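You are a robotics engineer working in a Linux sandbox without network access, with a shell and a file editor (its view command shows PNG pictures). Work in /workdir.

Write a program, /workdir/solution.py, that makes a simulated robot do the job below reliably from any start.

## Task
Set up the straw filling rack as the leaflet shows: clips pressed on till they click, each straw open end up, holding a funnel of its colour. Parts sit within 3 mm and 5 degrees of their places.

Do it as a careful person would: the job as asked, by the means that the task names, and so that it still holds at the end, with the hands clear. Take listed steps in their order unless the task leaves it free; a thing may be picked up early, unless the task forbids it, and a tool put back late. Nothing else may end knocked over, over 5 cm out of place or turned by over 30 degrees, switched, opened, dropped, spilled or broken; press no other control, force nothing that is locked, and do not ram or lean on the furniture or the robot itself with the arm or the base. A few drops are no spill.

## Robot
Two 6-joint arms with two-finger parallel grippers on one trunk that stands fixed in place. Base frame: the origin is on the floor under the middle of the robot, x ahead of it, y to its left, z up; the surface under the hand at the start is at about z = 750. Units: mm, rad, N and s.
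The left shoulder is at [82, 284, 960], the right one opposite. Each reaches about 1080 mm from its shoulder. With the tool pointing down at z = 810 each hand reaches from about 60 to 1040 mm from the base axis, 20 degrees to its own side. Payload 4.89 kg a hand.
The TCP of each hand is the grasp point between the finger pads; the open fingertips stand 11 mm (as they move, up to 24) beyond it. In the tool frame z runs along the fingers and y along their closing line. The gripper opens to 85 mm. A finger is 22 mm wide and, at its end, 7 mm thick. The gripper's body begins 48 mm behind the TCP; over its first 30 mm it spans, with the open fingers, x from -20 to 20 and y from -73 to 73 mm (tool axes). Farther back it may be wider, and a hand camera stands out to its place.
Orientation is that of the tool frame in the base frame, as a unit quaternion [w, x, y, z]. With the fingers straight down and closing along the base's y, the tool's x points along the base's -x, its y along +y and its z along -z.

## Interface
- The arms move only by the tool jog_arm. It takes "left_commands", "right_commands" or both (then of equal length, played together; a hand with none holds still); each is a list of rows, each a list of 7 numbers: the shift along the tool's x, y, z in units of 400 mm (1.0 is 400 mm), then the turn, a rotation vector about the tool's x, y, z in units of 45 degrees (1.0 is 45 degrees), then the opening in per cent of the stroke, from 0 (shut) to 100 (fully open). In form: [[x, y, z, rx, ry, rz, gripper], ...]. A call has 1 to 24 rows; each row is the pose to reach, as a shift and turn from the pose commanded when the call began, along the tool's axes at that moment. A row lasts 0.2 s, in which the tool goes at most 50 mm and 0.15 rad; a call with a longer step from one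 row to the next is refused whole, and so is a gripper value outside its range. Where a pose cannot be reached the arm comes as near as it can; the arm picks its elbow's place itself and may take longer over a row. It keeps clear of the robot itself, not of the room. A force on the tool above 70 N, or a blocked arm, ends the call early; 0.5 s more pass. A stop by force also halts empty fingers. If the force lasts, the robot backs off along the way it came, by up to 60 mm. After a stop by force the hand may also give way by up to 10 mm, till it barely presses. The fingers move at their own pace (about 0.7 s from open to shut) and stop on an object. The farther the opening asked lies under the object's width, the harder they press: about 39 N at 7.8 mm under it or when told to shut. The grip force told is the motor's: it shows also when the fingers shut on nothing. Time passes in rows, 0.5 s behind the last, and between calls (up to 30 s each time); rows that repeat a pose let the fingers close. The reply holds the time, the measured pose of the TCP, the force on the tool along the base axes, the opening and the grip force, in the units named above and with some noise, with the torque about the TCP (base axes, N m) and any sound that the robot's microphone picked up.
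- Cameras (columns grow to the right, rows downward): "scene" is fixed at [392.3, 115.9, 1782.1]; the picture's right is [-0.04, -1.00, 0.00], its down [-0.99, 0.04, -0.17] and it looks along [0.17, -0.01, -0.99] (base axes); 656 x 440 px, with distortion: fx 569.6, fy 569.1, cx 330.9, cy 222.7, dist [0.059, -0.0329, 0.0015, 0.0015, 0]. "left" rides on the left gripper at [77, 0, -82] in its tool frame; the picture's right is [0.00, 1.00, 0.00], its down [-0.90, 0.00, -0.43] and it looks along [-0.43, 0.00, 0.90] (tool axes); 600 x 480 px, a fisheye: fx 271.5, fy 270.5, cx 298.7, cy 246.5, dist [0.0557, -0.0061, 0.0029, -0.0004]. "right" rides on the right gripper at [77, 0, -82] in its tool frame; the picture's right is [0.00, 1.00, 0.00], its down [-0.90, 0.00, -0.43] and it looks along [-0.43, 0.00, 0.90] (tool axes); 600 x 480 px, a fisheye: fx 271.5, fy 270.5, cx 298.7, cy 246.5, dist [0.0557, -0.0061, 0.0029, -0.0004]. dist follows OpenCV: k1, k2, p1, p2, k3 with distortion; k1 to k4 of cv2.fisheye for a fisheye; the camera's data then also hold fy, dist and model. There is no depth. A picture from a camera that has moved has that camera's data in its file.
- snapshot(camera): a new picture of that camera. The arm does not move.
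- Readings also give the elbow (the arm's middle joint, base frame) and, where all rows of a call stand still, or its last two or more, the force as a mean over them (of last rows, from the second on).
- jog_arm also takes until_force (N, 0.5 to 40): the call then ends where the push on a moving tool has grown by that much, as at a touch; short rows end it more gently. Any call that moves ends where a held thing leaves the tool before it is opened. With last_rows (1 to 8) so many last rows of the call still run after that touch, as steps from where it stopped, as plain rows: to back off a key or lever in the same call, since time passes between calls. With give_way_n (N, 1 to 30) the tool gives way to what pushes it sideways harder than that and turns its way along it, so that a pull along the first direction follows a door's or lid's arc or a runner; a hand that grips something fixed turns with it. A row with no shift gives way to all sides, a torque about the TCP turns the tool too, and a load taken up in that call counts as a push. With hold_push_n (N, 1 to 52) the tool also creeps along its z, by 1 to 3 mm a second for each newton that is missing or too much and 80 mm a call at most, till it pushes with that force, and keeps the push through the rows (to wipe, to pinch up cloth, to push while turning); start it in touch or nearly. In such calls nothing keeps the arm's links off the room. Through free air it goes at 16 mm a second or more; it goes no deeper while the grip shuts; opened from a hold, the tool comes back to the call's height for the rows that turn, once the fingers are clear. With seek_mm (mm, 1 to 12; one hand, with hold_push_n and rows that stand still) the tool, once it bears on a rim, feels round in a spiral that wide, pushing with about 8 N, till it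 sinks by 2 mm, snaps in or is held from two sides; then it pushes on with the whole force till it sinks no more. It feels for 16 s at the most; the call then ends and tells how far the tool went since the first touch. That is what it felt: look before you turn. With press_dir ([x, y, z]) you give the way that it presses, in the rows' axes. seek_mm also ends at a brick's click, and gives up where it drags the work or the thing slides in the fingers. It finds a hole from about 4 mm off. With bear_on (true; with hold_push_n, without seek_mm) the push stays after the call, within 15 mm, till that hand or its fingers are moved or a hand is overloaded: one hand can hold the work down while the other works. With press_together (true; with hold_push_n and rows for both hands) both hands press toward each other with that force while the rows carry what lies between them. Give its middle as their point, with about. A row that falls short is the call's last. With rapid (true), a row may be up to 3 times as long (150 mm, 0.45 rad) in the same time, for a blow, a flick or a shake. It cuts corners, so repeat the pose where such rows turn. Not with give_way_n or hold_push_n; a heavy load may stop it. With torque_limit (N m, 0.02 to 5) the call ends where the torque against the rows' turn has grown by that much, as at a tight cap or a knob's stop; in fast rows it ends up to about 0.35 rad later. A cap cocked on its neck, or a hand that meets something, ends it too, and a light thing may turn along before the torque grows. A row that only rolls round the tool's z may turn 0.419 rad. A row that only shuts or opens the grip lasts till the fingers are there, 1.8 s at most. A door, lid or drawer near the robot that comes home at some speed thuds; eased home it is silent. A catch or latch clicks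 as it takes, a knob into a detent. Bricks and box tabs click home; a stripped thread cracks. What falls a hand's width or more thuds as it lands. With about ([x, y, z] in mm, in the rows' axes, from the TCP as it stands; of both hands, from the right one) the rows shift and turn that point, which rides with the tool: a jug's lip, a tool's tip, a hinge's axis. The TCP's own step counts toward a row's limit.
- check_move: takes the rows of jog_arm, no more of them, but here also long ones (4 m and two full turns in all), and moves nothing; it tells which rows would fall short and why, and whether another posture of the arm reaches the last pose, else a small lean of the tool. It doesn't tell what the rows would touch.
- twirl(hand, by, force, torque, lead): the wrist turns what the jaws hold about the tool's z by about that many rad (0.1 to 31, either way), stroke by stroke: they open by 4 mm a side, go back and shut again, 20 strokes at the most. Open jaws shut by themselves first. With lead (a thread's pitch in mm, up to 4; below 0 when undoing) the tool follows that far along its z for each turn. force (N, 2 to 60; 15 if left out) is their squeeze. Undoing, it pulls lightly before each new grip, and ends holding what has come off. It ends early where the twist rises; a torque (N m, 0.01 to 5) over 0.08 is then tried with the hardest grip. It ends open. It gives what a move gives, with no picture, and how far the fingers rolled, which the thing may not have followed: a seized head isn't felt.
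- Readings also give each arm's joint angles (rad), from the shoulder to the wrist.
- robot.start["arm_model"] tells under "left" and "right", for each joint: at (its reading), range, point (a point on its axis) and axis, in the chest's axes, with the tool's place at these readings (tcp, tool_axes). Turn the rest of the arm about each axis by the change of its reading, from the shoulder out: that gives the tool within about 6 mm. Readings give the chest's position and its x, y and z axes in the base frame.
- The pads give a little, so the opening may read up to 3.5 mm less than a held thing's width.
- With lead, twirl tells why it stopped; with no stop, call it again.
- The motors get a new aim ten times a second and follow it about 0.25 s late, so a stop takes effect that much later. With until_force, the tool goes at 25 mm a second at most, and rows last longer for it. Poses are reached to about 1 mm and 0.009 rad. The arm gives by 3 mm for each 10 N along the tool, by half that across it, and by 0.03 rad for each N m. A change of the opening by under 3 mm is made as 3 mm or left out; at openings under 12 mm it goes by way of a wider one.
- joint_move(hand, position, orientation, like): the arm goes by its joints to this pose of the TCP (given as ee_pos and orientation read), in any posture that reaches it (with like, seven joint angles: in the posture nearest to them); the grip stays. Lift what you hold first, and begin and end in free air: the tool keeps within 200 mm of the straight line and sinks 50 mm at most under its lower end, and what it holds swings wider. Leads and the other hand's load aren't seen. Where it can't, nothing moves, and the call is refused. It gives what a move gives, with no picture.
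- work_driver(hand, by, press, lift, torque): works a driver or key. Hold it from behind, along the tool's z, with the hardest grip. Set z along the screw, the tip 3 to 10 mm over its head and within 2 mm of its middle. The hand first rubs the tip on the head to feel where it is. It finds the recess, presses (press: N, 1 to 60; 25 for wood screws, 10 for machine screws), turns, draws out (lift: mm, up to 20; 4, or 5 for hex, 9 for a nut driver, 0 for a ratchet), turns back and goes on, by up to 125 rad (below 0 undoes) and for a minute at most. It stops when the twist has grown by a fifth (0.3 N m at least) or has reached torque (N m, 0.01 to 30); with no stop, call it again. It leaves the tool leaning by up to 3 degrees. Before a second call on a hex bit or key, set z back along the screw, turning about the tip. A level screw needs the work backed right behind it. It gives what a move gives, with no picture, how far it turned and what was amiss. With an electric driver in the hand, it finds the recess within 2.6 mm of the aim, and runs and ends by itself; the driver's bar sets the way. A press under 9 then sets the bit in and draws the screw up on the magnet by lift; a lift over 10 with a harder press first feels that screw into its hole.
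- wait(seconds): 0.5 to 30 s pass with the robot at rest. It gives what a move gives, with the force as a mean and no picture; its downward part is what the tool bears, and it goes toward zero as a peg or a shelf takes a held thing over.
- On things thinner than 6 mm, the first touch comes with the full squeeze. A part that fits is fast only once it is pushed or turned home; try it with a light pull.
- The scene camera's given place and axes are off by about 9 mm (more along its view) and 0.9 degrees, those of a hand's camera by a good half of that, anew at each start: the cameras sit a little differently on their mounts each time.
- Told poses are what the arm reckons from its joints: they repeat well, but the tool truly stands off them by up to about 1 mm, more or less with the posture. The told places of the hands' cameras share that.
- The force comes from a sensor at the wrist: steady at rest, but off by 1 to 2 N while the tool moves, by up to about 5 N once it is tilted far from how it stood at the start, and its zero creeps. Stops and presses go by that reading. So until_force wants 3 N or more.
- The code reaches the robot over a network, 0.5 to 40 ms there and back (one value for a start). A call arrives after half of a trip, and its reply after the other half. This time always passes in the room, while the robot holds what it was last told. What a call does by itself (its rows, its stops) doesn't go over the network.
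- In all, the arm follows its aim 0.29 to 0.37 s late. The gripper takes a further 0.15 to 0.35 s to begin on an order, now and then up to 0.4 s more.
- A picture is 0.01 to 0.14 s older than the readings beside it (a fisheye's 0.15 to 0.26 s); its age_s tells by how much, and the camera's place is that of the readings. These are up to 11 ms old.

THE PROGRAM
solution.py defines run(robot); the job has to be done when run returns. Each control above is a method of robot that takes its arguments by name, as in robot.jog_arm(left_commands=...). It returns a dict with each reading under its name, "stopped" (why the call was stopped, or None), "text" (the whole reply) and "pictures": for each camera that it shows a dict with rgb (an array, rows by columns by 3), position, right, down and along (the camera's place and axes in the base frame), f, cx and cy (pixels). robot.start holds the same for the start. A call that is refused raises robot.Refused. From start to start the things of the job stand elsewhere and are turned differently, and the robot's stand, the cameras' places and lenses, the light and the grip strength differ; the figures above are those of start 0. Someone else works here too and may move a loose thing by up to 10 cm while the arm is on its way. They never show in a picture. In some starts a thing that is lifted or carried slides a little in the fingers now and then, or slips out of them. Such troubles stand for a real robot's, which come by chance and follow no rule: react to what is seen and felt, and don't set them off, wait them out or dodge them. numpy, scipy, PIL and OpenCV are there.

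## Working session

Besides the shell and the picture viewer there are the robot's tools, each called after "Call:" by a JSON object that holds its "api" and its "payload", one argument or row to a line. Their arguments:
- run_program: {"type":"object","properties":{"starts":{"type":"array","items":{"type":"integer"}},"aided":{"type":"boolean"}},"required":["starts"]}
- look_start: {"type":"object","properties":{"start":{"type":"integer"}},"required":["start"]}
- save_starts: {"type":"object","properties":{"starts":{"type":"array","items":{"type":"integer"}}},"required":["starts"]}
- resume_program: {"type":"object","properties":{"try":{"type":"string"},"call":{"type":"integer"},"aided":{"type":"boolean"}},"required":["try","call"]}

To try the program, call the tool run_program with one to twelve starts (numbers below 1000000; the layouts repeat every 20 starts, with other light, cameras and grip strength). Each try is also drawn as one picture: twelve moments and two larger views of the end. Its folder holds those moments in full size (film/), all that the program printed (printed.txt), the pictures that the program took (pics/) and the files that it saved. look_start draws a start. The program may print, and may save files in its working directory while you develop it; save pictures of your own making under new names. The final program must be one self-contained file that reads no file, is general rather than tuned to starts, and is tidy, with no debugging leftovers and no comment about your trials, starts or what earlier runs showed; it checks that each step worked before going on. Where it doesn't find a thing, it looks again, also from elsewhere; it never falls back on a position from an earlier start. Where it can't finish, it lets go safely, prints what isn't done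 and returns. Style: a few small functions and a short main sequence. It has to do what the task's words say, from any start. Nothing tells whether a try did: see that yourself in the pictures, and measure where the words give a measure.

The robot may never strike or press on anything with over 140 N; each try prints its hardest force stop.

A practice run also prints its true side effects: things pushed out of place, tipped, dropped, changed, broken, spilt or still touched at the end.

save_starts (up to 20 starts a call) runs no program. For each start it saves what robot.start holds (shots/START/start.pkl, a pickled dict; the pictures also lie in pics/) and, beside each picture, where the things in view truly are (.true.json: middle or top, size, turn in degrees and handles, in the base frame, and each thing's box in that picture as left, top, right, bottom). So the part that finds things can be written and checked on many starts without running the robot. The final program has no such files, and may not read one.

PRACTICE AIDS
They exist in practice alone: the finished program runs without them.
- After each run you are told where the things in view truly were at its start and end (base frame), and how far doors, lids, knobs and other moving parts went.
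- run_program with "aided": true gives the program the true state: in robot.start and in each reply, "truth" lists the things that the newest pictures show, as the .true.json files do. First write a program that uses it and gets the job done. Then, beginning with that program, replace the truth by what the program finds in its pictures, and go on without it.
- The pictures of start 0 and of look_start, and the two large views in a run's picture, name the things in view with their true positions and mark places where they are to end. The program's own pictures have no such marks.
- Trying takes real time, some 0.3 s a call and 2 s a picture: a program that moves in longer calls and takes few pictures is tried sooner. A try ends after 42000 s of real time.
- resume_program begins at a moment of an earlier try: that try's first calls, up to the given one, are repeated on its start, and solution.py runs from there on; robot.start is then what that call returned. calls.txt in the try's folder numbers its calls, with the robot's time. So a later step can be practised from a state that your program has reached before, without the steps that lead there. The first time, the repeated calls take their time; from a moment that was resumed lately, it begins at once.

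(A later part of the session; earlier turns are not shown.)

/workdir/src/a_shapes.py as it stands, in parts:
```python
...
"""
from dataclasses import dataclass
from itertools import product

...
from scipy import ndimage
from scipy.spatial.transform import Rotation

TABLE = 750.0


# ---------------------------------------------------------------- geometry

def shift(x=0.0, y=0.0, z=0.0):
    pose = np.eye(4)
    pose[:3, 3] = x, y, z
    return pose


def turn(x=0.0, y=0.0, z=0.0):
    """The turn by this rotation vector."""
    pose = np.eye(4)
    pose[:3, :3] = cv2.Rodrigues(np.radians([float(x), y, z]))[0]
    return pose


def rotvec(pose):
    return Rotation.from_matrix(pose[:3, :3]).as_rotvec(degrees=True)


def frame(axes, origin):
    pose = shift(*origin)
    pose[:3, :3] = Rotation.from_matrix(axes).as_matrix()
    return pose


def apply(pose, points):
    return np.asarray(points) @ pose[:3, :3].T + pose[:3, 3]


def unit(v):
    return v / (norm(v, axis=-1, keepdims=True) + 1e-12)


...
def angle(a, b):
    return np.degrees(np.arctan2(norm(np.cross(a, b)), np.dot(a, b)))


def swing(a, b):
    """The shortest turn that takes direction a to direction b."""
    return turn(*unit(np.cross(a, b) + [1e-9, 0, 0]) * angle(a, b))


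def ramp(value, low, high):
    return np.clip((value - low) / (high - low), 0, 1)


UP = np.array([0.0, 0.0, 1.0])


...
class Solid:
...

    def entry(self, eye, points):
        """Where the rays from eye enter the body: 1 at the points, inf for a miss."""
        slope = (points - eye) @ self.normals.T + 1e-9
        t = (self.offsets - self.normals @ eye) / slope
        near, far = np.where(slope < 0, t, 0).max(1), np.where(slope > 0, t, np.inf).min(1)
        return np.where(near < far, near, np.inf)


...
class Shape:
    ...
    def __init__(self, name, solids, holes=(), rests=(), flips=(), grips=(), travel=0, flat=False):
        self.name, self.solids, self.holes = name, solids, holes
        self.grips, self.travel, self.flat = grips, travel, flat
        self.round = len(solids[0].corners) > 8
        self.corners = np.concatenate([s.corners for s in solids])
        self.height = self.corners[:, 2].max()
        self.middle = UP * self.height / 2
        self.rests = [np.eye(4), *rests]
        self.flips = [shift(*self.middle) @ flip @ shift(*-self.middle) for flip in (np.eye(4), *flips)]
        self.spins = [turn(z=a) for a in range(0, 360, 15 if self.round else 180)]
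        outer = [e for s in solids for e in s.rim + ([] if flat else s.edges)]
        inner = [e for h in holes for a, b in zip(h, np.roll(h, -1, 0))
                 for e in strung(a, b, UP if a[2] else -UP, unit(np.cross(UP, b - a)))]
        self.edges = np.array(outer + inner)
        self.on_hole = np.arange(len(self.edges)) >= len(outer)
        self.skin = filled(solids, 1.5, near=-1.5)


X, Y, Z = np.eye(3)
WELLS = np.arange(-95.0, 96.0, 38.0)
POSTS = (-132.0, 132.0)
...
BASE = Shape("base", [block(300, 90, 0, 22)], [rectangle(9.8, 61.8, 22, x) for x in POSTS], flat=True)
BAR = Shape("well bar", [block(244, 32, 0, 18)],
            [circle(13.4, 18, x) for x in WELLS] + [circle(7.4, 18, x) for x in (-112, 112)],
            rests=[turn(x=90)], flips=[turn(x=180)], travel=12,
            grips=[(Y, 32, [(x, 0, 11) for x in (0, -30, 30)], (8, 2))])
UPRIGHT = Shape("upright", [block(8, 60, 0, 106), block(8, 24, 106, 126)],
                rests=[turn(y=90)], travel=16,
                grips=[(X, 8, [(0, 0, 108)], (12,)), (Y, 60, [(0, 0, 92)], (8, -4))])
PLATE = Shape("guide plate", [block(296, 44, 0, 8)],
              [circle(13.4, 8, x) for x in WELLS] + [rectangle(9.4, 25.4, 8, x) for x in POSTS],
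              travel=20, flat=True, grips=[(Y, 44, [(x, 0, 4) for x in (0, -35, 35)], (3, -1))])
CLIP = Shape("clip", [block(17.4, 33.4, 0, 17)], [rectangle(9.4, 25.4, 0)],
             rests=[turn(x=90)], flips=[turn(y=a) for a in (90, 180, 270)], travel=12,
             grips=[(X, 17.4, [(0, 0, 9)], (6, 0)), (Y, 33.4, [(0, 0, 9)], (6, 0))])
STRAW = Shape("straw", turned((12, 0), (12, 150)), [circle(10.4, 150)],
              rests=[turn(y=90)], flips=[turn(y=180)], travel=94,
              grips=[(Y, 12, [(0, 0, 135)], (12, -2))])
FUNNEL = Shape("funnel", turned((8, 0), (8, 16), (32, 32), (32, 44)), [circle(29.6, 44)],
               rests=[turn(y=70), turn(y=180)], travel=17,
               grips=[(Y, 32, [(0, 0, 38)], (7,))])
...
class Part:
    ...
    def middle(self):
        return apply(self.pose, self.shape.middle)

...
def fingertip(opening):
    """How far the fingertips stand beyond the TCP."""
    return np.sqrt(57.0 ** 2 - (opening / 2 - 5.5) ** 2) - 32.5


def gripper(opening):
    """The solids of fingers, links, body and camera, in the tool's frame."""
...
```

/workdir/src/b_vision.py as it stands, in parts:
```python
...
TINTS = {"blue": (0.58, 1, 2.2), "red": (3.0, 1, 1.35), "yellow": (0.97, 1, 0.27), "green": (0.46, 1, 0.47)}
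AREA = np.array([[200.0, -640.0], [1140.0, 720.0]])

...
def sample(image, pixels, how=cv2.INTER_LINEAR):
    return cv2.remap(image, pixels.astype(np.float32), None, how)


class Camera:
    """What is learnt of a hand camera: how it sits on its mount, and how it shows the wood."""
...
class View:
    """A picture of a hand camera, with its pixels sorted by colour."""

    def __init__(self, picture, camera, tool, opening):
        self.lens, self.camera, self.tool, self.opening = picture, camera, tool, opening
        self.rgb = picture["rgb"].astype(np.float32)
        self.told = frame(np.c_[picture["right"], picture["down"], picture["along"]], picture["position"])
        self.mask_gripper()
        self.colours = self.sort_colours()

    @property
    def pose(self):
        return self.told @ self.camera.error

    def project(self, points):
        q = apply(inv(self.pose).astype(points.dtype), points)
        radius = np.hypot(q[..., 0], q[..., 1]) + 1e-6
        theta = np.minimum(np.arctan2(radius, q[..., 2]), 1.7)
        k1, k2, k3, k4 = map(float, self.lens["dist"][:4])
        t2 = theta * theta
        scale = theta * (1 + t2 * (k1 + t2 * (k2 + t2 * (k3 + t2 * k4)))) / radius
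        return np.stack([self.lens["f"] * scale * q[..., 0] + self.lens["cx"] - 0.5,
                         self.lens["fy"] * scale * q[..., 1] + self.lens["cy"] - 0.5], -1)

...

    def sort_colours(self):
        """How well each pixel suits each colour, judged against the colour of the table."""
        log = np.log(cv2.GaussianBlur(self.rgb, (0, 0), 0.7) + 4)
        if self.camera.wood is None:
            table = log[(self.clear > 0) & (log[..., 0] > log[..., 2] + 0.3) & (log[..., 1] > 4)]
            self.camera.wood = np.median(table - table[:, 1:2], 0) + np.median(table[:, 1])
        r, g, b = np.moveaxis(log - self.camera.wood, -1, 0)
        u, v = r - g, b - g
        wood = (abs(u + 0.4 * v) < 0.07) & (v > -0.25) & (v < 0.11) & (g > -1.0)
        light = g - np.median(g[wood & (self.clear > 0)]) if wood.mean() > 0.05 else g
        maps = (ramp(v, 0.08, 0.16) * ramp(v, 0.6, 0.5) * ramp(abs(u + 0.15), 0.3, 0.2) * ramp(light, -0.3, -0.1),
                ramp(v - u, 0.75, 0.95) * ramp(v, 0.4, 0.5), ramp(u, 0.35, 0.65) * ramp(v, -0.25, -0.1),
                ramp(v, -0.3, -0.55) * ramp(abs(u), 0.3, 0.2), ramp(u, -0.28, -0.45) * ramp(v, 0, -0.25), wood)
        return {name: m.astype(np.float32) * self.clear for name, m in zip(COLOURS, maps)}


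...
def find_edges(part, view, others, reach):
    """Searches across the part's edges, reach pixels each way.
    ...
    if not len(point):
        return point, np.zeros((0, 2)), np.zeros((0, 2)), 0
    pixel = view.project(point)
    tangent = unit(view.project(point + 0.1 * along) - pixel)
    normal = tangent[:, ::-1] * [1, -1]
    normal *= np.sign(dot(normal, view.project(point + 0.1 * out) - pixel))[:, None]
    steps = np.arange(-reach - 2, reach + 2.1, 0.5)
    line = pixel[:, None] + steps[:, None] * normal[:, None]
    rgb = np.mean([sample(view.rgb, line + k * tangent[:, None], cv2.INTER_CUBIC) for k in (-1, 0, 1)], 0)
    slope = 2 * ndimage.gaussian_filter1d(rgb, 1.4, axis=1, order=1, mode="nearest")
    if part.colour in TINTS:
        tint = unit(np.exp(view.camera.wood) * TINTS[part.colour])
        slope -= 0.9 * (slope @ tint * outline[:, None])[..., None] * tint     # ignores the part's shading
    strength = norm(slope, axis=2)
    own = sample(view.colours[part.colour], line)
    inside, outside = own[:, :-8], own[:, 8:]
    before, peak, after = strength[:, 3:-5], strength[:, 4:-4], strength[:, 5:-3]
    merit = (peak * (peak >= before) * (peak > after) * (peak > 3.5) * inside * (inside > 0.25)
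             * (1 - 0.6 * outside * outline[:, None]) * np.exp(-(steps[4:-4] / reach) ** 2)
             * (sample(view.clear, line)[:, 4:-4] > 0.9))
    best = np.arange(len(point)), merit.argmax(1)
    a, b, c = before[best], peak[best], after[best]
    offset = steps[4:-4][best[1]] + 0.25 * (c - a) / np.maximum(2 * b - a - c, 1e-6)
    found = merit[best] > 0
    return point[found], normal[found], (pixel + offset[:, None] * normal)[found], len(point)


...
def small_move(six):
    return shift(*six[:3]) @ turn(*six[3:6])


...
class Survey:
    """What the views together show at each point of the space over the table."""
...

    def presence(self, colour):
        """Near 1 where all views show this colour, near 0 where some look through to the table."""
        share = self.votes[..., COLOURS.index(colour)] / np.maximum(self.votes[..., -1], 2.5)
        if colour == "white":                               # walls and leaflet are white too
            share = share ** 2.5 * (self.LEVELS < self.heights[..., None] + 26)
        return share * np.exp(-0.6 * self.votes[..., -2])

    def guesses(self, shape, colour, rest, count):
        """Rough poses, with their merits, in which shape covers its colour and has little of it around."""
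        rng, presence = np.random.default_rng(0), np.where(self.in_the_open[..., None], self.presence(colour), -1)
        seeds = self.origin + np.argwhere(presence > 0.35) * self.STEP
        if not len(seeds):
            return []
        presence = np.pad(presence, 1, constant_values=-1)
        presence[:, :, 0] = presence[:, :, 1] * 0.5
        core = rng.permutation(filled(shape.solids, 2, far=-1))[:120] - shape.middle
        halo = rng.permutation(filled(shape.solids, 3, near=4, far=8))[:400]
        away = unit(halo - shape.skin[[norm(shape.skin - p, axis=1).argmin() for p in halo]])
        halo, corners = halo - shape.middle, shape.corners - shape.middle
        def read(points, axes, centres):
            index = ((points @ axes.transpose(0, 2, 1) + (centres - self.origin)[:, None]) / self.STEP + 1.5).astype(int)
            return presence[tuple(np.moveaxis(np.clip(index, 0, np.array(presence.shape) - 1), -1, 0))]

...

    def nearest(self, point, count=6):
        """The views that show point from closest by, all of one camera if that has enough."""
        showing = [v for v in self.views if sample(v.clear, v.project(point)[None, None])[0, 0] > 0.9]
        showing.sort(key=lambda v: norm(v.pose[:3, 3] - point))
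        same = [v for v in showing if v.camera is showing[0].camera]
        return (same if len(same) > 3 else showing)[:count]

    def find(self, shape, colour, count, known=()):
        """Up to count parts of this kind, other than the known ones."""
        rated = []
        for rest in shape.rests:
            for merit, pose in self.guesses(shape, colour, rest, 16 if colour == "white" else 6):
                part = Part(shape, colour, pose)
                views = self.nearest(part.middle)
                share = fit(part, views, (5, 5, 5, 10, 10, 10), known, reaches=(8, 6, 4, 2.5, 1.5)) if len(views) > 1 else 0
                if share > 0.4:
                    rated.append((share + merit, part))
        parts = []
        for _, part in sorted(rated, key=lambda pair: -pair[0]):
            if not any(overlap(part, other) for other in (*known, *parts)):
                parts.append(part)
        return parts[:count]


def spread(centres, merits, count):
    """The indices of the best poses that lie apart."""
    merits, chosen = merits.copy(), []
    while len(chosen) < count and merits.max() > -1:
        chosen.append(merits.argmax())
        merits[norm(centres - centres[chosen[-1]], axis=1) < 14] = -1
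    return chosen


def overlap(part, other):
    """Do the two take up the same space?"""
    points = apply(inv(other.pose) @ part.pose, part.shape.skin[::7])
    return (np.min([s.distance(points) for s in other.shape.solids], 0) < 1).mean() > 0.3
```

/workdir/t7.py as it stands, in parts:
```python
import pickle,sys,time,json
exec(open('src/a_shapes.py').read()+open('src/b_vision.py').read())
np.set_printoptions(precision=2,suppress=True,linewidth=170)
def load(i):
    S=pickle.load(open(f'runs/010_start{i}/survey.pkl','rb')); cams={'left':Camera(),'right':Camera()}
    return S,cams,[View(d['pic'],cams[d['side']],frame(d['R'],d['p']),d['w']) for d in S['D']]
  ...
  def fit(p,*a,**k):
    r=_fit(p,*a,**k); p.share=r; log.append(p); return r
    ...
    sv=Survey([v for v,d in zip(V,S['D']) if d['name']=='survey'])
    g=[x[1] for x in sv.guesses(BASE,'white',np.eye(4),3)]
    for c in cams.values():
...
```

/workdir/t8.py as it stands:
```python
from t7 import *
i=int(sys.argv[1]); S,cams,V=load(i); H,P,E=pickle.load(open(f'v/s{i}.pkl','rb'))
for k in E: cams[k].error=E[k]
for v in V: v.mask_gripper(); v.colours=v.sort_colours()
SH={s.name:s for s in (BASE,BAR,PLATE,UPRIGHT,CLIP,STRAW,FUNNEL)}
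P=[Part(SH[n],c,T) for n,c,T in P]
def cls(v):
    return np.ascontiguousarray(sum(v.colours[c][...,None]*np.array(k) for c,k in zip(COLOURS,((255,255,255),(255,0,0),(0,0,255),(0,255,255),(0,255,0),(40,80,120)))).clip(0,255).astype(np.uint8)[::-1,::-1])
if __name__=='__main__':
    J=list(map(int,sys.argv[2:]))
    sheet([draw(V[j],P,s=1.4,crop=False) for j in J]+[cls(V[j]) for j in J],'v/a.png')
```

```bash
cd /workdir && cat > t11.py <<'E'
from t8 import *
b=P[0]
for c in cams.values():
  vs=[v for v in V if v.camera is c]; out=[]
  for g in (1,1.6,2.2):
    for v in vs: v.rgb=(v.lens['rgb'].astype(np.float32)/128)**g*128/g
    r=fit(b,vs,(10,10,1,.1,.1,5),reaches=(4,2.5,1.5),camera=c)
    e=np.concatenate([dot(f-v.project(pt),n) for v in vs for pt,n,f,N in [find_edges(b,v,[],2.5)]])
    out.append(f"g{g} bias {np.median(e):.2f} mad {np.median(abs(e-np.median(e))):.3f} z {b.middle[2]:.1f}")
  print(i,' | '.join(out))
E
for i in 11 2 18 12 1; do python3 t11.py $i; done
```

```text
11 g1 bias 0.30 mad 0.135 z 760.2 | g1.6 bias 0.12 mad 0.123 z 760.4 | g2.2 bias -0.03 mad 0.117 z 760.4
11 g1 bias 0.27 mad 0.146 z 758.7 | g1.6 bias 0.12 mad 0.138 z 758.8 | g2.2 bias -0.01 mad 0.131 z 758.8
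2 g1 bias 0.25 mad 0.126 z 760.7 | g1.6 bias 0.11 mad 0.113 z 760.8 | g2.2 bias -0.00 mad 0.105 z 760.9
2 g1 bias 0.17 mad 0.160 z 759.9 | g1.6 bias 0.09 mad 0.146 z 759.8 | g2.2 bias 0.02 mad 0.139 z 759.9
18 g1 bias 0.12 mad 0.104 z 760.7 | g1.6 bias 0.05 mad 0.097 z 760.8 | g2.2 bias -0.01 mad 0.097 z 760.8
18 g1 bias 0.16 mad 0.133 z 759.8 | g1.6 bias 0.09 mad 0.124 z 759.8 | g2.2 bias 0.03 mad 0.120 z 759.8
12 g1 bias 0.36 mad 0.138 z 760.5 | g1.6 bias 0.28 mad 0.147 z 760.5 | g2.2 bias 0.20 mad 0.150 z 760.5
12 g1 bias 0.26 mad 0.156 z 761.8 | g1.6 bias 0.13 mad 0.143 z 761.8 | g2.2 bias 0.03 mad 0.130 z 761.9
1 g1 bias 0.29 mad 0.115 z 761.0 | g1.6 bias 0.17 mad 0.112 z 761.1 | g2.2 bias 0.08 mad 0.107 z 761.2
1 g1 bias 0.22 mad 0.172 z 759.9 | g1.6 bias 0.10 mad 0.169 z 759.8 | g2.2 bias -0.00 mad 0.166 z 759.9
```

```bash
cd /workdir && python3 - <<'E'
s=open('src/b_vision.py').read()
s=s.replace('''        self.rgb = picture["rgb"].astype(np.float32)
''','''        self.rgb = picture["rgb"].astype(np.float32)
        self.light = (self.rgb / 255) ** GAMMA
''')
s=s.replace('AREA = np','GAMMA = 2.2\nAREA = np')
s=s.replace('''    rgb = np.mean([sample(view.rgb, line + k * tangent[:, None], cv2.INTER_CUBIC) for k in (-1, 0, 1)], 0)
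    slope = 2 * ndimage.gaussian_filter1d(rgb, 1.4, axis=1, order=1, mode="nearest")
''','''    light = np.mean([sample(view.light, line + k * tangent[:, None], cv2.INTER_CUBIC) for k in (-1, 0, 1)], 0)
    slope = ndimage.gaussian_filter1d(light, 1.4, axis=1, order=1, mode="nearest")
''')
s=s.replace("tint = unit(np.exp(view.camera.wood) * TINTS[part.colour])","tint = unit((np.exp(view.camera.wood) * TINTS[part.colour]) ** GAMMA)")
s=s.replace('''    merit = (peak * (peak >= before) * (peak > after) * (peak > 3.5) * inside * (inside > 0.25)
''','''    contrast = 230 * peak / (abs(light[:, 4:-4]).mean(2) + 0.005) ** 0.55
    merit = (contrast * (contrast > 3.5) * (peak >= before) * (peak > after) * inside * (inside > 0.25)
''')
s=s.replace("np.maximum(2 * b - a - c, 1e-6)","np.maximum(2 * b - a - c, 1e-9)")
a=s.index("    def nearest("); b=s.index("    def find(")
s=s[:a]+'''    def nearest(self, point):
        """The views that show point from closest by."""
        showing = [v for v in self.views if sample(v.clear, v.project(point)[None, None])[0, 0] > 0.9]
        return sorted(showing, key=lambda v: norm(v.pose[:3, 3] - point))[:7]

'''+s[b:]
s=s.replace('''    def presence(self, colour):
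        """Near 1 where all views show this colour, near 0 where some look through to the table."""
''','''    def presence(self, colour, known=()):
        """1 where all views show this colour, 0 where some look through to the table, -1 off the table."""
''')
s=s.replace('''        return share * np.exp(-0.6 * self.votes[..., -2])
''','''        for part in known:
            if part.colour == colour:
                index = (apply(part.pose, part.shape.skin) - self.origin) / self.STEP + 0.5
                for below in range(5):
                    share[tuple(np.clip(index - UP * below, 0, np.array(share.shape) - 1).astype(int).T)] = 0
        return np.where(self.in_the_open[..., None], share * np.exp(-0.6 * self.votes[..., -2]), -1)
''')
s=s.replace("def guesses(self, shape, colour, rest, count):","def guesses(self, shape, presence, rest, count):")
s=s.replace("        rng, presence = np.random.default_rng(0), np.where(self.in_the_open[..., None], self.presence(colour), -1)\n","        rng = np.random.default_rng(0)\n")
s=s.replace("        rated = []\n","        rated, presence = [], self.presence(colour, known)\n")
s=s.replace("self.guesses(shape, colour, rest, 16","self.guesses(shape, presence, rest, 16")
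open('src/b_vision.py','w').write(s)
t=open('t7.py').read()
t=t.replace("sv.guesses(BASE,'white',","sv.guesses(BASE,sv.presence('white'),")
open('t7.py','w').write(t)
E
(python3 t7.py 1 2 10 11 > v/o1.txt &  python3 t7.py 12 15 18 > v/o2.txt; wait); cat v/o1.txt v/o2.txt | grep -v '\(straw\|funnel\)  0.[6-9]. \[ \?-\?[012]\..*| 0.[5-9]. \[ \?-\?[012]\.' | grep -v 'base\|clip\|green fun\|bar  0.[89]\|plate  [01]' 
```

```text
===== 1 0.8273072242736816
white upright  0.81 [-0.2  0.1  0.1] t0.3 | 0.78 [-0.8 -0.  -0.1] t0.9 next 0.40
51.817299604415894
===== 2 0.7617270946502686
white upright  0.85 [-0.3  0.9  0.5] t0.3 | 0.77 [-0.3  0.4  0.5] t0.2 next 0.48
red straw  0.53 [0.  0.1 0.2] t0.3 | 0.54 [-0.4  0.2  0.1] t0.2 next 0.21
yellow straw  0.55 [0.1 0.2 1. ] t0.3 | 0.50 [0.3 0.1 0.3] t0.2 next 0.32
51.41793751716614
===== 10 0.5553853511810303
white upright  0.75 [-0.1 -0.3  1.2] t0.3 | 0.78 [0.1 0.5 1.4] t0.2 next 0.38
49.985843896865845
===== 11 0.5664820671081543
blue well bar  0.76 [1.  0.6 1.5] t0.5 next 0.00
white upright  0.60 [1.  0.3 0.9] t0.7 | 0.55 [ 0.1 -0.9  2.7] t0.4 next 0.47
green straw  0.57 [ 1.3 -1.1  1.7] t0.5 | 0.59 [0.7 1.2 0. ] t0.3 next 0.17
red funnel  0.59 [1.9 0.6 0.5] t0.1 | 0.53 [ 1.1 -1.5  0.8] t0.6 next 0.08
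yellow funnel  0.63 [1.8 0.  0.8] t0.7 | 0.48 [ 2.6 -2.   0.2] t1.7 next 0.17
47.764728307724
===== 12 0.7979767322540283
white upright  0.70 [-0.6  0.2  0.1] t1.0 | 0.70 [ 0.2 -0.1  0.1] t0.4 next 0.41
red straw  0.54 [-0.8  0.4  3.5] t0.7 | 0.56 [ 0.  -0.8 -0. ] t0.8 next 0.20
52.990814208984375
===== 15 0.7739112377166748
white upright  0.82 [-0.1 -0.5  0.6] t0.6 | 0.81 [ 0.5 -0.8  0.9] t0.8 next 0.44
51.13963270187378
===== 18 0.5522823333740234
white upright  0.81 [ 0.2 -0.1  0.7] t0.5 | 0.80 [ 0.5 -0.1  0.8] t0.1 next 0.43
51.27973175048828
```

```bash
cd /workdir && cat > src/c_arm.py <<'E'


# ---------------------------------------------------------------- the arms

class Mishap(Exception):
    """A step did not work out."""


def hand_pose(position, yaw=0.0, pointing=-UP):
    return shift(*position) @ swing(-UP, pointing) @ turn(z=yaw) @ turn(y=180)


def nudged(pose, move, twist):
    """pose, shifted and turned on the spot along the base axes."""
    return frame(turn(*twist)[:3, :3] @ pose[:3, :3], pose[:3, 3] + move)


class Posture:
    """How an arm stands to give the tool this pose."""

    UPPER_ARM, FOREARM, SIDE_STEP, KNUCKLE, HAND = 425.0, 392.0, 134.0, 100.0, 242.0

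    def __init__(self, arm, pose):
        wrist = apply(pose, -self.HAND * Z)
        x, y, _ = wrist - arm.shoulder
        heading = np.arctan2(y, x) + arm.sign * np.arcsin(min(1, self.SIDE_STEP / np.hypot(x, y)))
        across = np.array([-np.sin(heading), np.cos(heading), 0])
        ahead = unit(np.cross(pose[:3, 2], across))
        knuckle = wrist - self.KNUCKLE * ahead
        end = knuckle + arm.sign * self.SIDE_STEP * across
        line, span = unit(end - arm.shoulder), norm(end - arm.shoulder)
        along = min(self.UPPER_ARM, (span ** 2 + self.UPPER_ARM ** 2 - self.FOREARM ** 2) / (2 * span))
        elbow = arm.shoulder + along * line + np.sqrt(self.UPPER_ARM ** 2 - along ** 2) * np.cross(line, across)
        self.joints = np.r_[np.linspace(end, elbow, 6), [wrist, knuckle, (knuckle + end) / 2]]
        self.spare = self.UPPER_ARM + self.FOREARM - 10 - span
        self.roll = np.degrees(np.arctan2(ahead @ pose[:3, 1], -ahead @ pose[:3, 0]))
        self.possible = self.spare > 0 and abs(self.roll) < 160 and x > 200 and abs(across @ pose[:3, 2]) < 0.95
        level = swing(pose[:3, 2], -UP) @ pose
        near = np.degrees(heading) + self.roll
        self.yaw = near + (np.degrees(np.arctan2(-level[1, 0], -level[0, 0])) - near + 180) % 360 - 180


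class Arm:
    """One arm, with its camera and the part that it holds."""

    def __init__(self, robot, side):
        self.robot, self.side, self.sign = robot, side, 1 if side == "left" else -1
        self.shoulder = np.array([60.0, 420.0 * self.sign, 960.0])
        self.home = hand_pose((360, 430 * self.sign, 1160))
        self.camera, self.rng = Camera(), np.random.default_rng(0)
        self.held = self.hold = None
        self.read(robot.start)
        self.aim, self.asked = self.pose, FULLY_OPEN

    def read(self, reply):
        w, *xyz = reply[f"{self.side}_orientation"]
        self.pose = frame(Rotation.from_quat([*xyz, w]).as_matrix(), reply[f"{self.side}_ee_pos"])
        self.opening, self.squeeze = reply[f"{self.side}_grip_width"], reply[f"{self.side}_gripper_force"]
        self.force, self.text = np.array(reply[f"{self.side}_ft_force"]), reply.get("text", "")
        if self.held:
            self.held.pose = self.pose @ self.hold

    def follow(self, poses, **how):
        """Plays the poses as rows; tells why it stopped early, if it did."""
        for first in range(0, len(poses), 20):
            batch = poses[first:first + 20]
            rows = [np.r_[step[:3, 3] / 400, rotvec(step) / 45, 100 * self.asked / FULLY_OPEN].tolist()
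                    for step in inv(self.aim) @ np.array(batch)]
            reply = self.robot.jog_arm(**{f"{self.side}_commands": rows}, **how)
            self.read(reply)
            self.aim = self.pose if reply["stopped"] else batch[-1]
            if self.held and (self.squeeze < 4 or self.opening < self.asked + 0.2):
                name, self.held = self.held.shape.name, None
                raise Mishap(f"the {name} slipped out of the fingers")
            if reply["stopped"]:
                return reply["stopped"]
        move, twist = self.miss()
        self.aim = nudged(self.aim, move - np.clip(move, -0.6, 0.6), twist - np.clip(twist, -0.35, 0.35))
        return None

    def miss(self):
        """How far the tool stands off its aim: a shift and a turn."""
        return self.pose[:3, 3] - self.aim[:3, 3], rotvec(self.pose @ inv(self.aim))

    def line(self, start, end, step=45.0):
        """Poses from start to end, turning the way that the wrist allows."""
        a, b = (np.r_[pose[:3, 3], Posture(self, pose).yaw, pose[:3, 2]] for pose in (start, end))
        degrees = abs(b[3] - a[3]) + 1.6 * angle(a[4:], b[4:])
        count = int(max(norm(b[:3] - a[:3]), 5.6 * degrees) / step) + 1
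        return [hand_pose(p[:3], p[3], p[4:]) for p in np.linspace(a, b, count + 1)[1:]]

    def in_reach(self, pose):
        """pose, drawn toward the shoulder as far as the arm's length demands."""
        while Posture(self, pose).spare < 0:
            pose = shift(*3 * unit(self.shoulder[:2] - pose[:2, 3])) @ pose
        return pose

    def move(self, *corners, step=45.0):
        """Goes through free air, in straight lines, and comes to rest."""
        poses = [pose for a, b in zip((self.aim, *corners), corners) for pose in self.line(a, b, step) + [b]]
        if self.follow(poses + poses[-1:]) or norm(self.pose[:3, 3] - poses[-1][:3, 3]) > 6:
            raise Mishap(f"the {self.side} arm was stopped on its way")

    def creep(self, poses, force=4.0):
        """Follows the poses till the hand touches something; tells whether it did."""
        return self.follow(poses + poses[-1:], until_force=force) is not None

    def settle(self, target, points):
        """Comes to target anew till these points of the tool's frame stand right over their places."""
        for attempt in range(30):
            detour = shift(z=5) @ target @ small_move(self.rng.choice([-1, 1], 6) * self.rng.uniform(0.7, 1.3, 6)
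                                                      * [2.2, 2.2, 0, 1.2, 1.2, 1.2])
            self.follow([detour] * 2 + [target] * 3)
            error = (apply(self.pose, points) - apply(target, points))[:, :2]
            if norm(error, axis=1).max() < 0.25 + 0.012 * attempt:
                return
            self.aim = nudged(self.aim, *0.2 * np.array(self.miss()))

    def set_opening(self, width):
        self.asked = float(np.clip(width, 0, FULLY_OPEN))
        self.follow([self.aim] * 5)

    def look(self):
        picture = self.robot.snapshot(camera=self.side)["pictures"][self.side]
        return View(picture, self.camera, self.pose, self.opening)

    def body(self):
        """Points on the gripper and on what it holds, in the tool's frame."""
        points = gripper_points(round(self.opening))
        return np.r_[points, apply(self.hold, self.held.shape.edges[:, 0])] if self.held else points
E
cat > src/d_bench.py <<'E'


# ---------------------------------------------------------------- the workbench

@dataclass(frozen=True)
class Step:
    """One part of the leaflet, with its place along the base and over the base's foot."""
    shape: Shape
    colour: str
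    x: float
    z: float

    def __str__(self):
        return f"{self.colour} {self.shape.name}"


ROW = list(zip(("red", "red", "yellow", "yellow", "green", "green"), WELLS))
LEAFLET = [Step(BAR, "blue", 0, 22), *[Step(UPRIGHT, "white", x, 6) for x in POSTS],
           Step(PLATE, "white", 0, 112), *[Step(CLIP, "blue", x, 120) for x in POSTS],
           *[Step(STRAW, colour, x, 26) for colour, x in ROW], *[Step(FUNNEL, colour, x, 159) for colour, x in ROW]]

OVERVIEWS = ((460, 60, 1050, 0), (790, 60, 1060, 0), (820, 300, 1060, -70), (780, 330, 1060, 30),
             (620, 370, 1050, 0), (600, 220, 1050, 80), (460, 300, 1040, -50))
CALIBRATION_VIEWS = ((-130, 15, 320), (-45, -10, 360), (30, 25, 310), (100, 0, 320))


class Bench:
    """The table with what is known to be on it, and the arms over it."""

    def __init__(self, robot):
        self.arms = [Arm(robot, "left"), Arm(robot, "right")]
        self.base, self.mounted, self.loose = None, {}, []
        self.clutter = np.zeros((1, 3))

    @property
    def rack(self):
        return [self.base, *self.mounted.values()] if self.base else []

    @property
    def parts(self):
        return self.rack + self.loose

    def at(self, shape, x=0):
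        return next(part for step, part in self.mounted.items() if step.shape is shape and step.x == x)

    # -- getting about

    def obstacles(self, without):
        return cKDTree(np.concatenate([self.clutter] + [apply(p.pose, p.shape.skin) for p in self.parts if p is not without]))

    def travel(self, arm, target):
        """Takes the hand up, over to target and down, no higher than things are in the way."""
        for other in self.arms:
            if other is not arm and target is not arm.home and norm(other.pose - other.home) > 5:
                self.travel(other, other.home)
        obstacles, body = self.obstacles(arm.held), arm.body()
        for level in np.arange(min(arm.aim[2, 3], target[2, 3]), 1260, 15):
            corners = [arm.in_reach(shift(z=max(0, level - end[2, 3])) @ end) for end in (arm.aim, target)]
            if all(is_free(arm, pose, body, obstacles) for pose in corners[:1] + arm.line(*corners, step=22)):
                return arm.move(*corners, target)
        raise Mishap("there is no free way for the hand")

    def look_from(self, arm, pose):
        """A view from pose, or from as far above it as is safe."""
        obstacles, body, pose = self.obstacles(arm.held), arm.body(), arm.in_reach(pose)
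        while not is_free(arm, pose, body, obstacles):
            pose = arm.in_reach(shift(z=10) @ pose)
        self.travel(arm, pose)
        return arm.look().without(arm.held)

    def study(self, arm, tool, points):
        """Views of each point from both sides, with the hand turned like tool."""
        distance = max(20, apply(tool, 0 * Z)[2] - apply(tool, arm.body())[:, 2].min()) + 65
        return [self.look_from(arm, frame(tool[:3, :3], point) @ shift(-20, side, -distance))
                for point in points for side in (-55, 55)]

    # -- taking stock

    def overview(self, jitter):
        views = []
        for arm in sorted(self.arms, key=lambda a: -norm(a.pose - a.home)):
            if not arm.held:
                arm.set_opening(FULLY_OPEN)
            for place in OVERVIEWS:
                x, y, z, yaw = place + jitter * arm.rng.uniform([-60, -50, 0, -50], [0, 50, 40, 50])
                views.append(self.look_from(arm, hand_pose((x, arm.sign * y, z), arm.sign * yaw)))
        return views

    def calibrate(self):
        """Finds the base and, on its edges, how the cameras sit; gives the views taken."""
        for attempt in range(3):
            views = self.overview(jitter=attempt > 0)
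            survey = Survey(views)
            self.clutter = survey.clutter([])
            for _, guess in survey.guesses(BASE, survey.presence("white"), np.eye(4), 1):
                middle = apply(guess, BASE.middle) * [1, 1, 0] + TABLE * UP
                for arm, (yaw, lean, distance) in product(sorted(self.arms, key=lambda a: -norm(a.pose - a.home)), CALIBRATION_VIEWS):
                    pose = hand_pose(middle, arm.sign * yaw) @ turn(y=lean) @ shift(0.43 * distance - 77, 0, 70 - 0.9 * distance)
                    views.append(self.look_from(arm, pose))
                base = Part(BASE, "white", level(middle, guess[:3, 0] * -np.sign(guess[1, 0])))
                shares = [fit(base, [v for v in views if v.camera is arm.camera], (10, 10, 1, 0.1, 0.1, 5),
                              reaches=(14, 8, 4, 2.5, 1.5), camera=arm.camera) for arm in self.arms]
                if min(shares) > 0.8:
                    self.base = base
                    return [View(v.lens, v.camera, v.tool, v.opening) for v in views]
            for arm in self.arms:
                arm.camera = Camera()
        raise Mishap("the base was not found")

    def take_stock(self, views):
        """Finds the rack, the loose parts and whatever else stands about."""
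        survey = Survey(views)
        if not self.track_base(survey.nearest(self.base.middle)):
            for base in survey.find(BASE, "white", 1):
                self.carry_rack(min((base.pose @ spin for spin in BASE.spins), key=lambda pose: norm(pose - self.base.pose)))
        self.loose = [arm.held for arm in self.arms if arm.held]
        for (shape, colour), count in Counter((s.shape, s.colour) for s in LEAFLET).items():
            count -= sum(p.shape is shape and p.colour == colour for p in self.parts)
            self.loose += survey.find(shape, colour, count, self.parts) if count else []
        self.clutter = survey.clutter([p for p in self.parts if all(p is not arm.held for arm in self.arms)])

    def carry_rack(self, pose):
        """Notes a new pose of the base, which takes along what stands on it."""
        change = level(pose[:3, 3], pose[:3, 0]) @ inv(self.base.pose)
        for part in self.rack:
            part.pose = change @ part.pose

    def track_base(self, views):
        """Measures the base anew; tells whether it is still about where it was."""
        base = Part(BASE, "white", self.base.pose)
        found = fit(base, views, (3, 3, 1, 0.01, 0.01, 2), self.rack[1:], reaches=(8, 4, 2.5, 1.5)) > 0.5
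        if found:
            self.carry_rack(base.pose)
        return found

    def seat(self, step):
        """The pose in which step's part sits on the rack as it stands, and the parts that bear it."""
        place, along = apply(self.base.pose, (step.x, 0, step.z)), self.base.pose[:3, 0]
        if step.shape is PLATE:
            posts = [self.at(UPRIGHT, x) for x in POSTS]
            middle = (posts[0].top + posts[1].top) / 2
            return level(np.r_[middle[:2], place[2]], posts[1].top - posts[0].top), posts
        if step.shape is STRAW:
            guides = [self.at(BAR), self.at(PLATE)]
            well, hole = (p.top + p.pose[:3, 0] * np.sign(p.pose[:3, 0] @ along) * step.x for p in guides)
            foot = well + (hole - well) * (place - well)[2] / (hole - well)[2]
            return shift(*foot) @ swing(UP, hole - well) @ level(0 * Z, along), guides
        if step.shape in (CLIP, FUNNEL):
            post = self.at(UPRIGHT if step.shape is CLIP else STRAW, step.x)
            return level(np.r_[post.top[:2], place[2]], along), [post]
        return level(place, along), []


def clearance(arm, pose, body, obstacles):
    """The gap between obstacles and the arm with this body at pose; 30 at the most."""
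    joints = Posture(arm, pose).joints
    return min(30, obstacles.query(apply(pose, body), distance_upper_bound=30)[0].min(),
               obstacles.query(joints, distance_upper_bound=100)[0].min() - 68, joints[:, 2].min() - 68 - TABLE)


def is_free(arm, pose, body, obstacles):
    return apply(pose, body)[:, 2].min() > TABLE + 55 and clearance(arm, pose, body, obstacles) > 20
E
cat > src/e_job.py <<'E'


# ---------------------------------------------------------------- picking and placing

@dataclass
class Plan:
    """Which arm takes which part, by what grip, and how it is spun about its axis at both ends."""
    cost: float
    arm: Arm
    part: Part
    width: float
    grip: np.ndarray
    pick_spin: np.ndarray
    place_spin: np.ndarray


def grips(shape):
    """The ways to hold shape, best first: cost, width and the tool's pose in the part's frame."""
    ways = []
    for rank, (closing, width, pinches, depths) in enumerate(shape.grips):
        for pinch, depth, lean in product(pinches, depths, np.arange(-72, 73, 12)):
            tool = shift(*pinch) @ frame(np.c_[np.cross(closing, -Z), closing, -Z], 0 * Z) @ turn(y=lean)
            cost = 0.3 * rank + abs(pinch[0]) / 100 + (depths[0] - depth) / 5 + abs(lean) / 30 + 0.1 * (lean > 0)
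            ways.append((cost, width, tool @ shift(z=depth - fingertip(width))))
    return sorted(ways, key=lambda way: way[0])


def best_spin(arm, shape, pose, grip, width, rise, obstacles):
    """The least cost of having the hand at a part with this pose, and the spin that gives it."""
    body, best = gripper_points(round(width + FINGER_ROOM)), (np.inf, None)
    for spin in shape.spins:
        tool = pose @ spin @ grip
        postures = [Posture(arm, p) for p in (tool, shift(z=rise) @ tool)]
        lowest = min(apply(tool, points)[:, 2].min() for points in (body, gripper_points(round(width))))
        if all(p.possible for p in postures) and abs(tool[2, 1]) < 0.5 and lowest > TABLE + 1.5:
            cost = abs(postures[0].roll) / 500 + ramp(postures[1].spare, 200, 0) ** 2 / 2 + 3 * abs(tool[2, 1])
            if cost < best[0]:
                gap = min(clearance(arm, tool @ shift(z=-back), body, obstacles) for back in (0, 25))
                cost += 3 * ramp(gap, 20, 2) ** 2 + 20 * (gap < 2)
                best = min(best, (cost, spin), key=lambda option: option[0])
    return best


def choose(bench, parts, goal):
    """The best plan for bringing one of parts to the pose goal."""
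    plans = []
    for part in parts:
        shape, obstacles = part.shape, bench.obstacles(part)
        for (cost, width, grip), arm in product(grips(shape), bench.arms):
            if any(plan.cost < cost for plan in plans):
                break
            pick, pick_spin = best_spin(arm, shape, part.pose, grip, width, 45, obstacles)
            if pick < np.inf:
                place, place_spin = best_spin(arm, shape, goal, grip, width, shape.travel + 25, obstacles)
                plans.append(Plan(cost + pick + place, arm, part, width, grip, pick_spin, place_spin))
    return min((plan for plan in plans if plan.cost < 20), key=lambda plan: plan.cost, default=None)


def pick(bench, plan):
    """Measures the part from close by, grips it and lifts it."""
    arm, part = plan.arm, plan.part
    part.pose = part.pose @ plan.pick_spin
    tool = part.pose @ plan.grip
    views = bench.study(arm, tool, [apply(tool, 15 * Z)])
    if fit(part, views, (3, 3, 3, 5, 5, 5), bench.parts, reaches=(9, 5, 2.5, 1.5)) < 0.45:
        raise Mishap(f"the {part.shape.name} is not where it was")
    arm.set_opening(plan.width + FINGER_ROOM)
    bench.travel(arm, arm.in_reach(part.pose @ plan.grip @ shift(z=-45)))
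    views.append(arm.look())
    fit(part, views, (1, 1, 1, 2, 2, 2), bench.parts)
    if fit(replace(part), views[-1:], (0.3,) * 6, bench.parts) < 0.35:
        raise Mishap(f"the {part.shape.name} has been moved")
    tool = part.pose @ plan.grip
    arm.move(tool @ shift(z=-28))
    if arm.creep(arm.line(arm.aim, tool, 2.5)) and norm(arm.pose[:3, 3] - tool[:3, 3]) > 3:
        raise Mishap(f"the fingers met something on the way to the {part.shape.name}")
    arm.set_opening(plan.width - (2.5 if part.shape.round else 8))
    if arm.squeeze < 4 or abs(arm.opening - plan.width) > 4:
        raise Mishap(f"the fingers missed the {part.shape.name}")
    hold = inv(arm.pose) @ part.pose
    arm.held, arm.hold = part, between_pads(hold, plan.grip)
    way = part.pose[:3, 2] if part.pose[2, 2] > 0.98 else UP
    arm.move(shift(*40 * way) @ arm.aim, step=8)


def between_pads(hold, grip):
    """The part's pose in the tool's frame once the pads have centred it and laid it flat."""
    error = hold @ grip
    return shift(error[0, 3], 0, error[2, 3]) @ turn(y=rotvec(error)[1]) @ inv(grip)


def measure_hold(arm):
    """Sees how the part sits in the fingers now."""
    part, view = arm.held, arm.look()
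    share = fit(part, [view], (2, 0.5, 2, 1, 4, 1), pivot=arm.pose @ shift(z=15), reaches=(10, 5, 2.5, 1.5))
    if share < 0.4:
        raise Mishap(f"the {part.shape.name} has shifted in the fingers")
    arm.hold = inv(arm.pose) @ part.pose
    return view


def measure_seat(bench, arm, step, tool):
    """Measures the rack around step's place with this arm's camera; gives the views taken."""
    seat, bearers = bench.seat(step)
    views = bench.study(arm, tool, apply(seat, step.shape.feet + Z * step.shape.travel))
    if not bench.track_base(views):
        raise Mishap("the rack is not where it was")
    for part in bearers:
        if fit(part, views, (1, 1, 0.5, 1, 1, 1), bench.rack, reaches=(8, 4, 2.5, 1.5)) < 0.35:
            raise Mishap(f"the {part.shape.name} is not where it was put")
    return views


def slide_in(arm, shape, seat):
    """Lowers the held part from over its seat, slowly where it may catch; gives the height left."""
    heights = [shape.travel + 3.0]
    while heights[-1] > -3:
        heights.append(heights[-1] - (0.8 if any(-3 < heights[-1] - h < 6 for h in (0, 14, shape.travel)) else 3.5))
    tools = [seat @ shift(z=h) @ inv(arm.hold) for h in heights]
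    arm.settle(tools[0], apply(arm.hold, shape.feet))
    arm.creep(tools[1:])
    return (inv(seat) @ arm.held.pose)[2, 3]


def insert(bench, plan, step):
    """Brings the held part over its place and slides it in, feeling around if it catches."""
    arm, shape = plan.arm, step.shape
    measure_hold(arm)
    measure_seat(bench, arm, step, bench.seat(step)[0] @ plan.place_spin @ inv(arm.hold))
    seat = bench.seat(step)[0] @ plan.place_spin
    bench.travel(arm, seat @ shift(z=shape.travel + 12) @ inv(arm.hold))
    for attempt in range(14):
        measure_hold(arm)
        aside = turn(z=137.5 * attempt)[:2, 0] * 0.55 * np.sqrt(attempt)
        arm.move(seat @ shift(*aside, shape.travel + 8) @ inv(arm.hold), step=8)
        if slide_in(arm, shape, seat @ shift(*aside)) < (9 if shape is CLIP else 3):
            return
        arm.move(seat @ shift(*aside, shape.travel + 8) @ inv(arm.hold), step=8)
    raise Mishap(f"the {step} does not go into its place")


def press_home(arm):
    """Pushes the held clip down till it clicks."""
    for force in (20, 35, 52):
        arm.follow([arm.aim] * 10, hold_push_n=force, press_dir=(-arm.aim[2, :3]).tolist())
        if "click" in arm.text:
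            return
    raise Mishap("the clip did not click")


def let_go(arm):
    """Opens the fingers and draws them back."""
    arm.held = None
    arm.set_opening(arm.opening + FINGER_ROOM)
    arm.move(arm.in_reach(arm.aim @ shift(z=-40)), step=10)


def misplacement(bench, step, part):
    """How far part is from its place on the base: mm and degrees."""
    error = inv(bench.base.pose @ shift(step.x, 0, step.z)) @ part.pose
    askew = 0 if step.shape.round else angle(abs(error[:3, 0]), X)
    return norm(apply(error, step.shape.middle) - step.shape.middle), max(angle(error[:3, 2], Z), askew)


def mount(bench, step):
    """Fetches step's part, puts it in its place and checks that it sits there."""
    parts = [p for p in bench.loose if p.shape is step.shape and p.colour == step.colour]
    plan = choose(bench, parts, bench.seat(step)[0])
    if not plan:
        raise Mishap(f"no {step} is in sight and in reach")
    arm, part = plan.arm, plan.part
    pick(bench, plan)
    insert(bench, plan, step)
    if step.shape is CLIP:
        press_home(arm)
    let_go(arm)
    bench.loose.remove(part)
    bench.mounted[step] = part
    views = measure_seat(bench, arm, step, arm.aim)
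    share = fit(part, views, (1, 1, 1, 3, 3, 3), bench.rack, reaches=(8, 4, 2.5, 1.5))
    off, askew = misplacement(bench, step, part)
    if share < 0.4 or off > 3 or askew > 5:
        print(f"the {step} does not sit right")


def run(robot):
    bench = Bench(robot)
    bench.take_stock(bench.calibrate())
    for step in LEAFLET:
        mount(bench, step)
    for arm in bench.arms:
        bench.travel(arm, arm.home)
E
python3 - <<'E'
s=open('/workdir/src/a_shapes.py').read()
s=s.replace("from dataclasses import dataclass\n","from collections import Counter\nfrom dataclasses import dataclass, replace\nfrom functools import lru_cache\n").replace("from scipy.spatial.transform","from scipy.spatial import cKDTree\nfrom scipy.spatial.transform")
s=s.replace("TABLE = 750.0\n","TABLE = 750.0\nFULLY_OPEN = 85.0\nFINGER_ROOM = 12.0\nX, Y, Z = np.eye(3)\nUP = Z\n").replace("X, Y, Z = np.eye(3)\nWELLS","WELLS")
s=s.replace('''UP = np.array([0.0, 0.0, 1.0])
''','''def level(origin, along):
    """The level frame whose x points as near to along as it can."""
    return shift(*origin) @ turn(z=np.degrees(np.arctan2(along[1], along[0])))
''')
s=s.replace('''        self.rests = [np''','''        self.feet = np.outer((-1, 1), X * 125) if self.corners[:, 0].max() > 100 else np.zeros((1, 3))
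        self.rests = [np''')
s=s.replace('''    def entry(self, eye, points):
        back''','''    @property
    def top(self):
        return apply(self.pose, 2 * self.shape.middle)

    def entry(self, eye, points):
        back''')
s+='''

@lru_cache(None)
def gripper_points(opening):
    solids = gripper(opening)
    edges = np.array([edge[0] for solid in solids for edge in solid.rim + solid.edges])
    return np.r_[edges[edges[:, 2] > -30], edges[edges[:, 2] <= -30][::5], np.concatenate([s.corners for s in solids])]
'''
open('/workdir/src/a_shapes.py','w').write(s)
s=open('/workdir/src/b_vision.py').read()
s=s.replace('''    def sort_colours(self):''','''    def without(self, part):
        """This view with the held part, if there is one, blanked out."""
        if part:
            outline = cv2.convexHull(self.project(apply(part.pose, part.shape.skin[::5])).round().astype(np.int32))
            self.clear = self.clear * cv2.erode(cv2.fillConvexPoly(np.ones_like(self.clear), outline, 0), np.ones((13, 13)))
            self.colours = {name: image * self.clear for name, image in self.colours.items()}
        return self

    def sort_colours(self):''')
s=s.replace('''        return parts[:count]

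''','''        return parts[:count]

    def clutter(self, parts):
        """Points on all that stands on the table besides these parts; what is out of sight counts as tall."""
        unseen = ~self.in_the_open
        heights = np.where(unseen, np.minimum(290, 4 * self.STEP * ndimage.distance_transform_edt(unseen)), self.heights)
        heights[ndimage.binary_dilation(unseen, iterations=3) & ~unseen] = 0
        heights[:np.argmax(self.in_the_open.mean(1) > 0.5) + 4] = 0             # in front of the table
        taken = np.zeros(heights.shape, bool)
        for part in parts:
            index = (apply(part.pose, part.shape.skin) - self.origin)[:, :2] / self.STEP + 0.5
            taken[tuple(np.clip(index, 0, np.array(taken.shape) - 1).astype(int).T)] = True
        heights[ndimage.distance_transform_edt(~taken) < 3] = 0
        solid = np.arange(2, 300, self.STEP) < heights[..., None]
        return self.origin + np.argwhere(solid & ~ndimage.binary_erosion(solid, border_value=1)) * self.STEP

''')
open('/workdir/src/b_vision.py','w').write(s)
E
cat > src/dev.py <<'E'


# ================= development instrumentation =================
import pickle as _pk, time as _tm, traceback as _tb, sys as _sys
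np.set_printoptions(precision=2, suppress=True, linewidth=200)
_L = open("log.txt", "w"); _V = []; _F = []; _N = [0]; _T0 = _tm.time(); _B = []; _TR = [None]
def log(*a): print(f"[{_N[0]} {_tm.time()-_T0:.0f}s]", *a, file=_L, flush=True)
def desc(p): return f"{p.colour} {p.shape.name} {p.middle.round(2)} yaw {np.degrees(np.arctan2(p.pose[1,0],p.pose[0,0])):.2f} tilt {angle(p.pose[:3,2],UP):.2f}"
def six(T): return np.r_[T[:3,3], rotvec(T)]
class _Robot:
    def __init__(s, r): s.r = r; s.start = r.start; s.Refused = r.Refused
    def __getattr__(s, n):
        def call(**k):
            _N[0] += 1
            r = getattr(s.r, n)(**k)
            if r.get("truth"): _TR[0] = r["truth"]
            if n != "snapshot":
                side = "left" if "left_commands" in k else "right"
                extra = [l for l in r["text"].split("\n") if not l.startswith(("left_", "right_", "time", "chest")) and l.strip()]
                if len(k) > 1 or r["stopped"] or extra: log("  jog", side, {a: b for a, b in k.items() if "commands" not in a and a != "press_dir"}, "t", r["time"], r[side+"_ee_pos"], "F", r[side+"_ft_force"], "M", r[side+"_torque"], "w", r[side+"_grip_width"], r[side+"_gripper_force"], " / ".join(extra)[:330])
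            return r
        return call
_look = Arm.look
def look(self):
    v = _look(self); v.lens["n"] = len(_V); _V.append(dict(pic=v.lens, side=self.side, tool=v.tool, w=v.opening, call=_N[0], truth=_TR[0], held=self.held and (self.held.shape.name, self.held.colour, self.held.pose))); return v
Arm.look = look
_fit = fit
def fit(part, views, slack, others=(), **k):
    who = _sys._getframe(1).f_code.co_name; before = part.pose
    r = _fit(part, views, slack, others, **k); part.share = r
    if who not in ("find", "rate"):
        piv = k.get("pivot"); piv = shift(*apply(before, part.shape.middle)) if piv is None else piv
        log(f" fit#{len(_F)}", who, [v.lens["n"] for v in views], f"{r:.2f}", desc(part), "d", six(inv(piv) @ part.pose @ inv(before) @ piv))
        _F.append(dict(shape=part.shape.name, colour=part.colour, before=before, pose=part.pose, views=[v.lens["n"] for v in views], slack=slack, k={a: b for a, b in k.items() if a != "camera"}, others=[(o.shape.name, o.colour, o.pose) for o in others if o is not part], who=who))
    return r
def _wrap(name, after):
    f = globals()[name]
    def g(*a, **k):
        r = f(*a, **k); after(r, *a); return r
    globals()[name] = g
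_wrap("choose", lambda p, *a: log("PLAN", p and f"{p.arm.side} {desc(p.part)} cost {p.cost:.2f} w {p.width} grip {p.grip[:3,3]} lean {np.degrees(np.arcsin(p.grip[2,0])):.0f}"))
_wrap("slide_in", lambda h, arm, *a: log("SLIDE left", round(h, 2)))
_wrap("misplacement", lambda r, b, s, p: log("PLACED", s, s.x, np.round(r, 2), six(inv(b.base.pose @ shift(s.x, 0, s.z)) @ p.pose)[:3]))
_stock = Bench.take_stock
def take_stock(self, views):
    _stock(self, views)
    for p in self.parts: log("STOCK", desc(p), round(getattr(p, "share", 0), 2))
Bench.take_stock = take_stock
_binit = Bench.__init__
def binit(self, r): _binit(self, r); _B.append(self)
Bench.__init__ = binit
_minit = Mishap.__init__
def minit(self, *a): _minit(self, *a); log("MISHAP", *a)
Mishap.__init__ = minit
_run = run
def run(robot):
    try: _run(_Robot(robot))
    except Exception: log(_tb.format_exc()); print(_tb.format_exc()[-500:])
    log("END")
    for v in _V: v["pic"] = {**v["pic"], "rgb": cv2.imencode(".png", v["pic"]["rgb"])[1]}
    _pk.dump(dict(V=_V, F=_F, cams={a.side: (a.camera.error, a.camera.wood) for a in _B[0].arms}, clutter=_B[0].clutter.astype(np.float32)), open("dev.pkl", "wb"))
E
cat > build.sh <<'E'
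#!/bin/sh
cd /workdir
cat src/a_shapes.py src/b_vision.py src/c_arm.py src/d_bench.py src/e_job.py > clean.py
if [ "$1" = dev ]; then cat clean.py src/dev.py > solution.py; else cp clean.py solution.py; fi
python3 -c "import ast;ast.parse(open('/workdir/solution.py').read())" && wc -l solution.py
E
chmod +x build.sh; ./build.sh dev
cat > t12.py <<'E'
import pickle
exec(open('clean.py').read())
np.set_printoptions(precision=2,suppress=True)
S=pickle.load(open('runs/010_start2/survey.pkl','rb'))
class A: pass
for d in S['D'][4:9]+S['D'][14:]:
    a=A(); a.sign=1 if d['side']=='left' else -1; a.shoulder=np.array([60,420*a.sign,960.])
    T=frame(d['R'],d['p']); p=Posture(a,T); print(d['side'],np.degrees(d['q'])[[0,5,6]],round(p.roll,1),round(p.yaw,1),round(p.spare),norm(hand_pose(T[:3,3],p.yaw,T[:3,2])-T).round(4))
print(gripper_points(20).shape,[len(s.skin) for s in (BASE,STRAW,PLATE)])
E
python3 t12.py
```

```text
1111 solution.py
left [ -2.18  89.78 -52.2 ] 52.2 -50.1 371 0.0
left [  20.4   104.11 -110.12] 110.2 230.0 162 0.0
left [  8.08  84.22 -36.78] 36.8 -45.4 287 0.0
left [ 8.88 74.2  36.38] -36.4 30.4 63 0.0
left [ 20.4   90.18 120.32] -120.3 -260.1 116 0.0
right [ 33.52 104.68 -96.77] -96.8 -230.0 50 0.0
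right [ 25.61  86.69 -19.31] -19.3 45.2 202 0.0
right [21.89 70.7  49.5 ] 49.4 -30.3 -8 0.0
right [ 32.72  90.18 132.58] 132.6 260.0 7 0.0
(1258, 3) [62576, 2984, 27388]
```

```bash
cd /workdir && sed -i 's/near = np.degrees(heading) + self.roll/near = np.degrees(heading) - self.roll/' src/c_arm.py && ./build.sh dev && python3 t12.py | head -3
```

```text
1111 solution.py
left [ -2.18  89.78 -52.2 ] 52.2 -50.1 371 0.0
left [  20.4   104.11 -110.12] 110.2 -130.0 162 0.0
left [  8.08  84.22 -36.78] 36.8 -45.4 287 0.0
```

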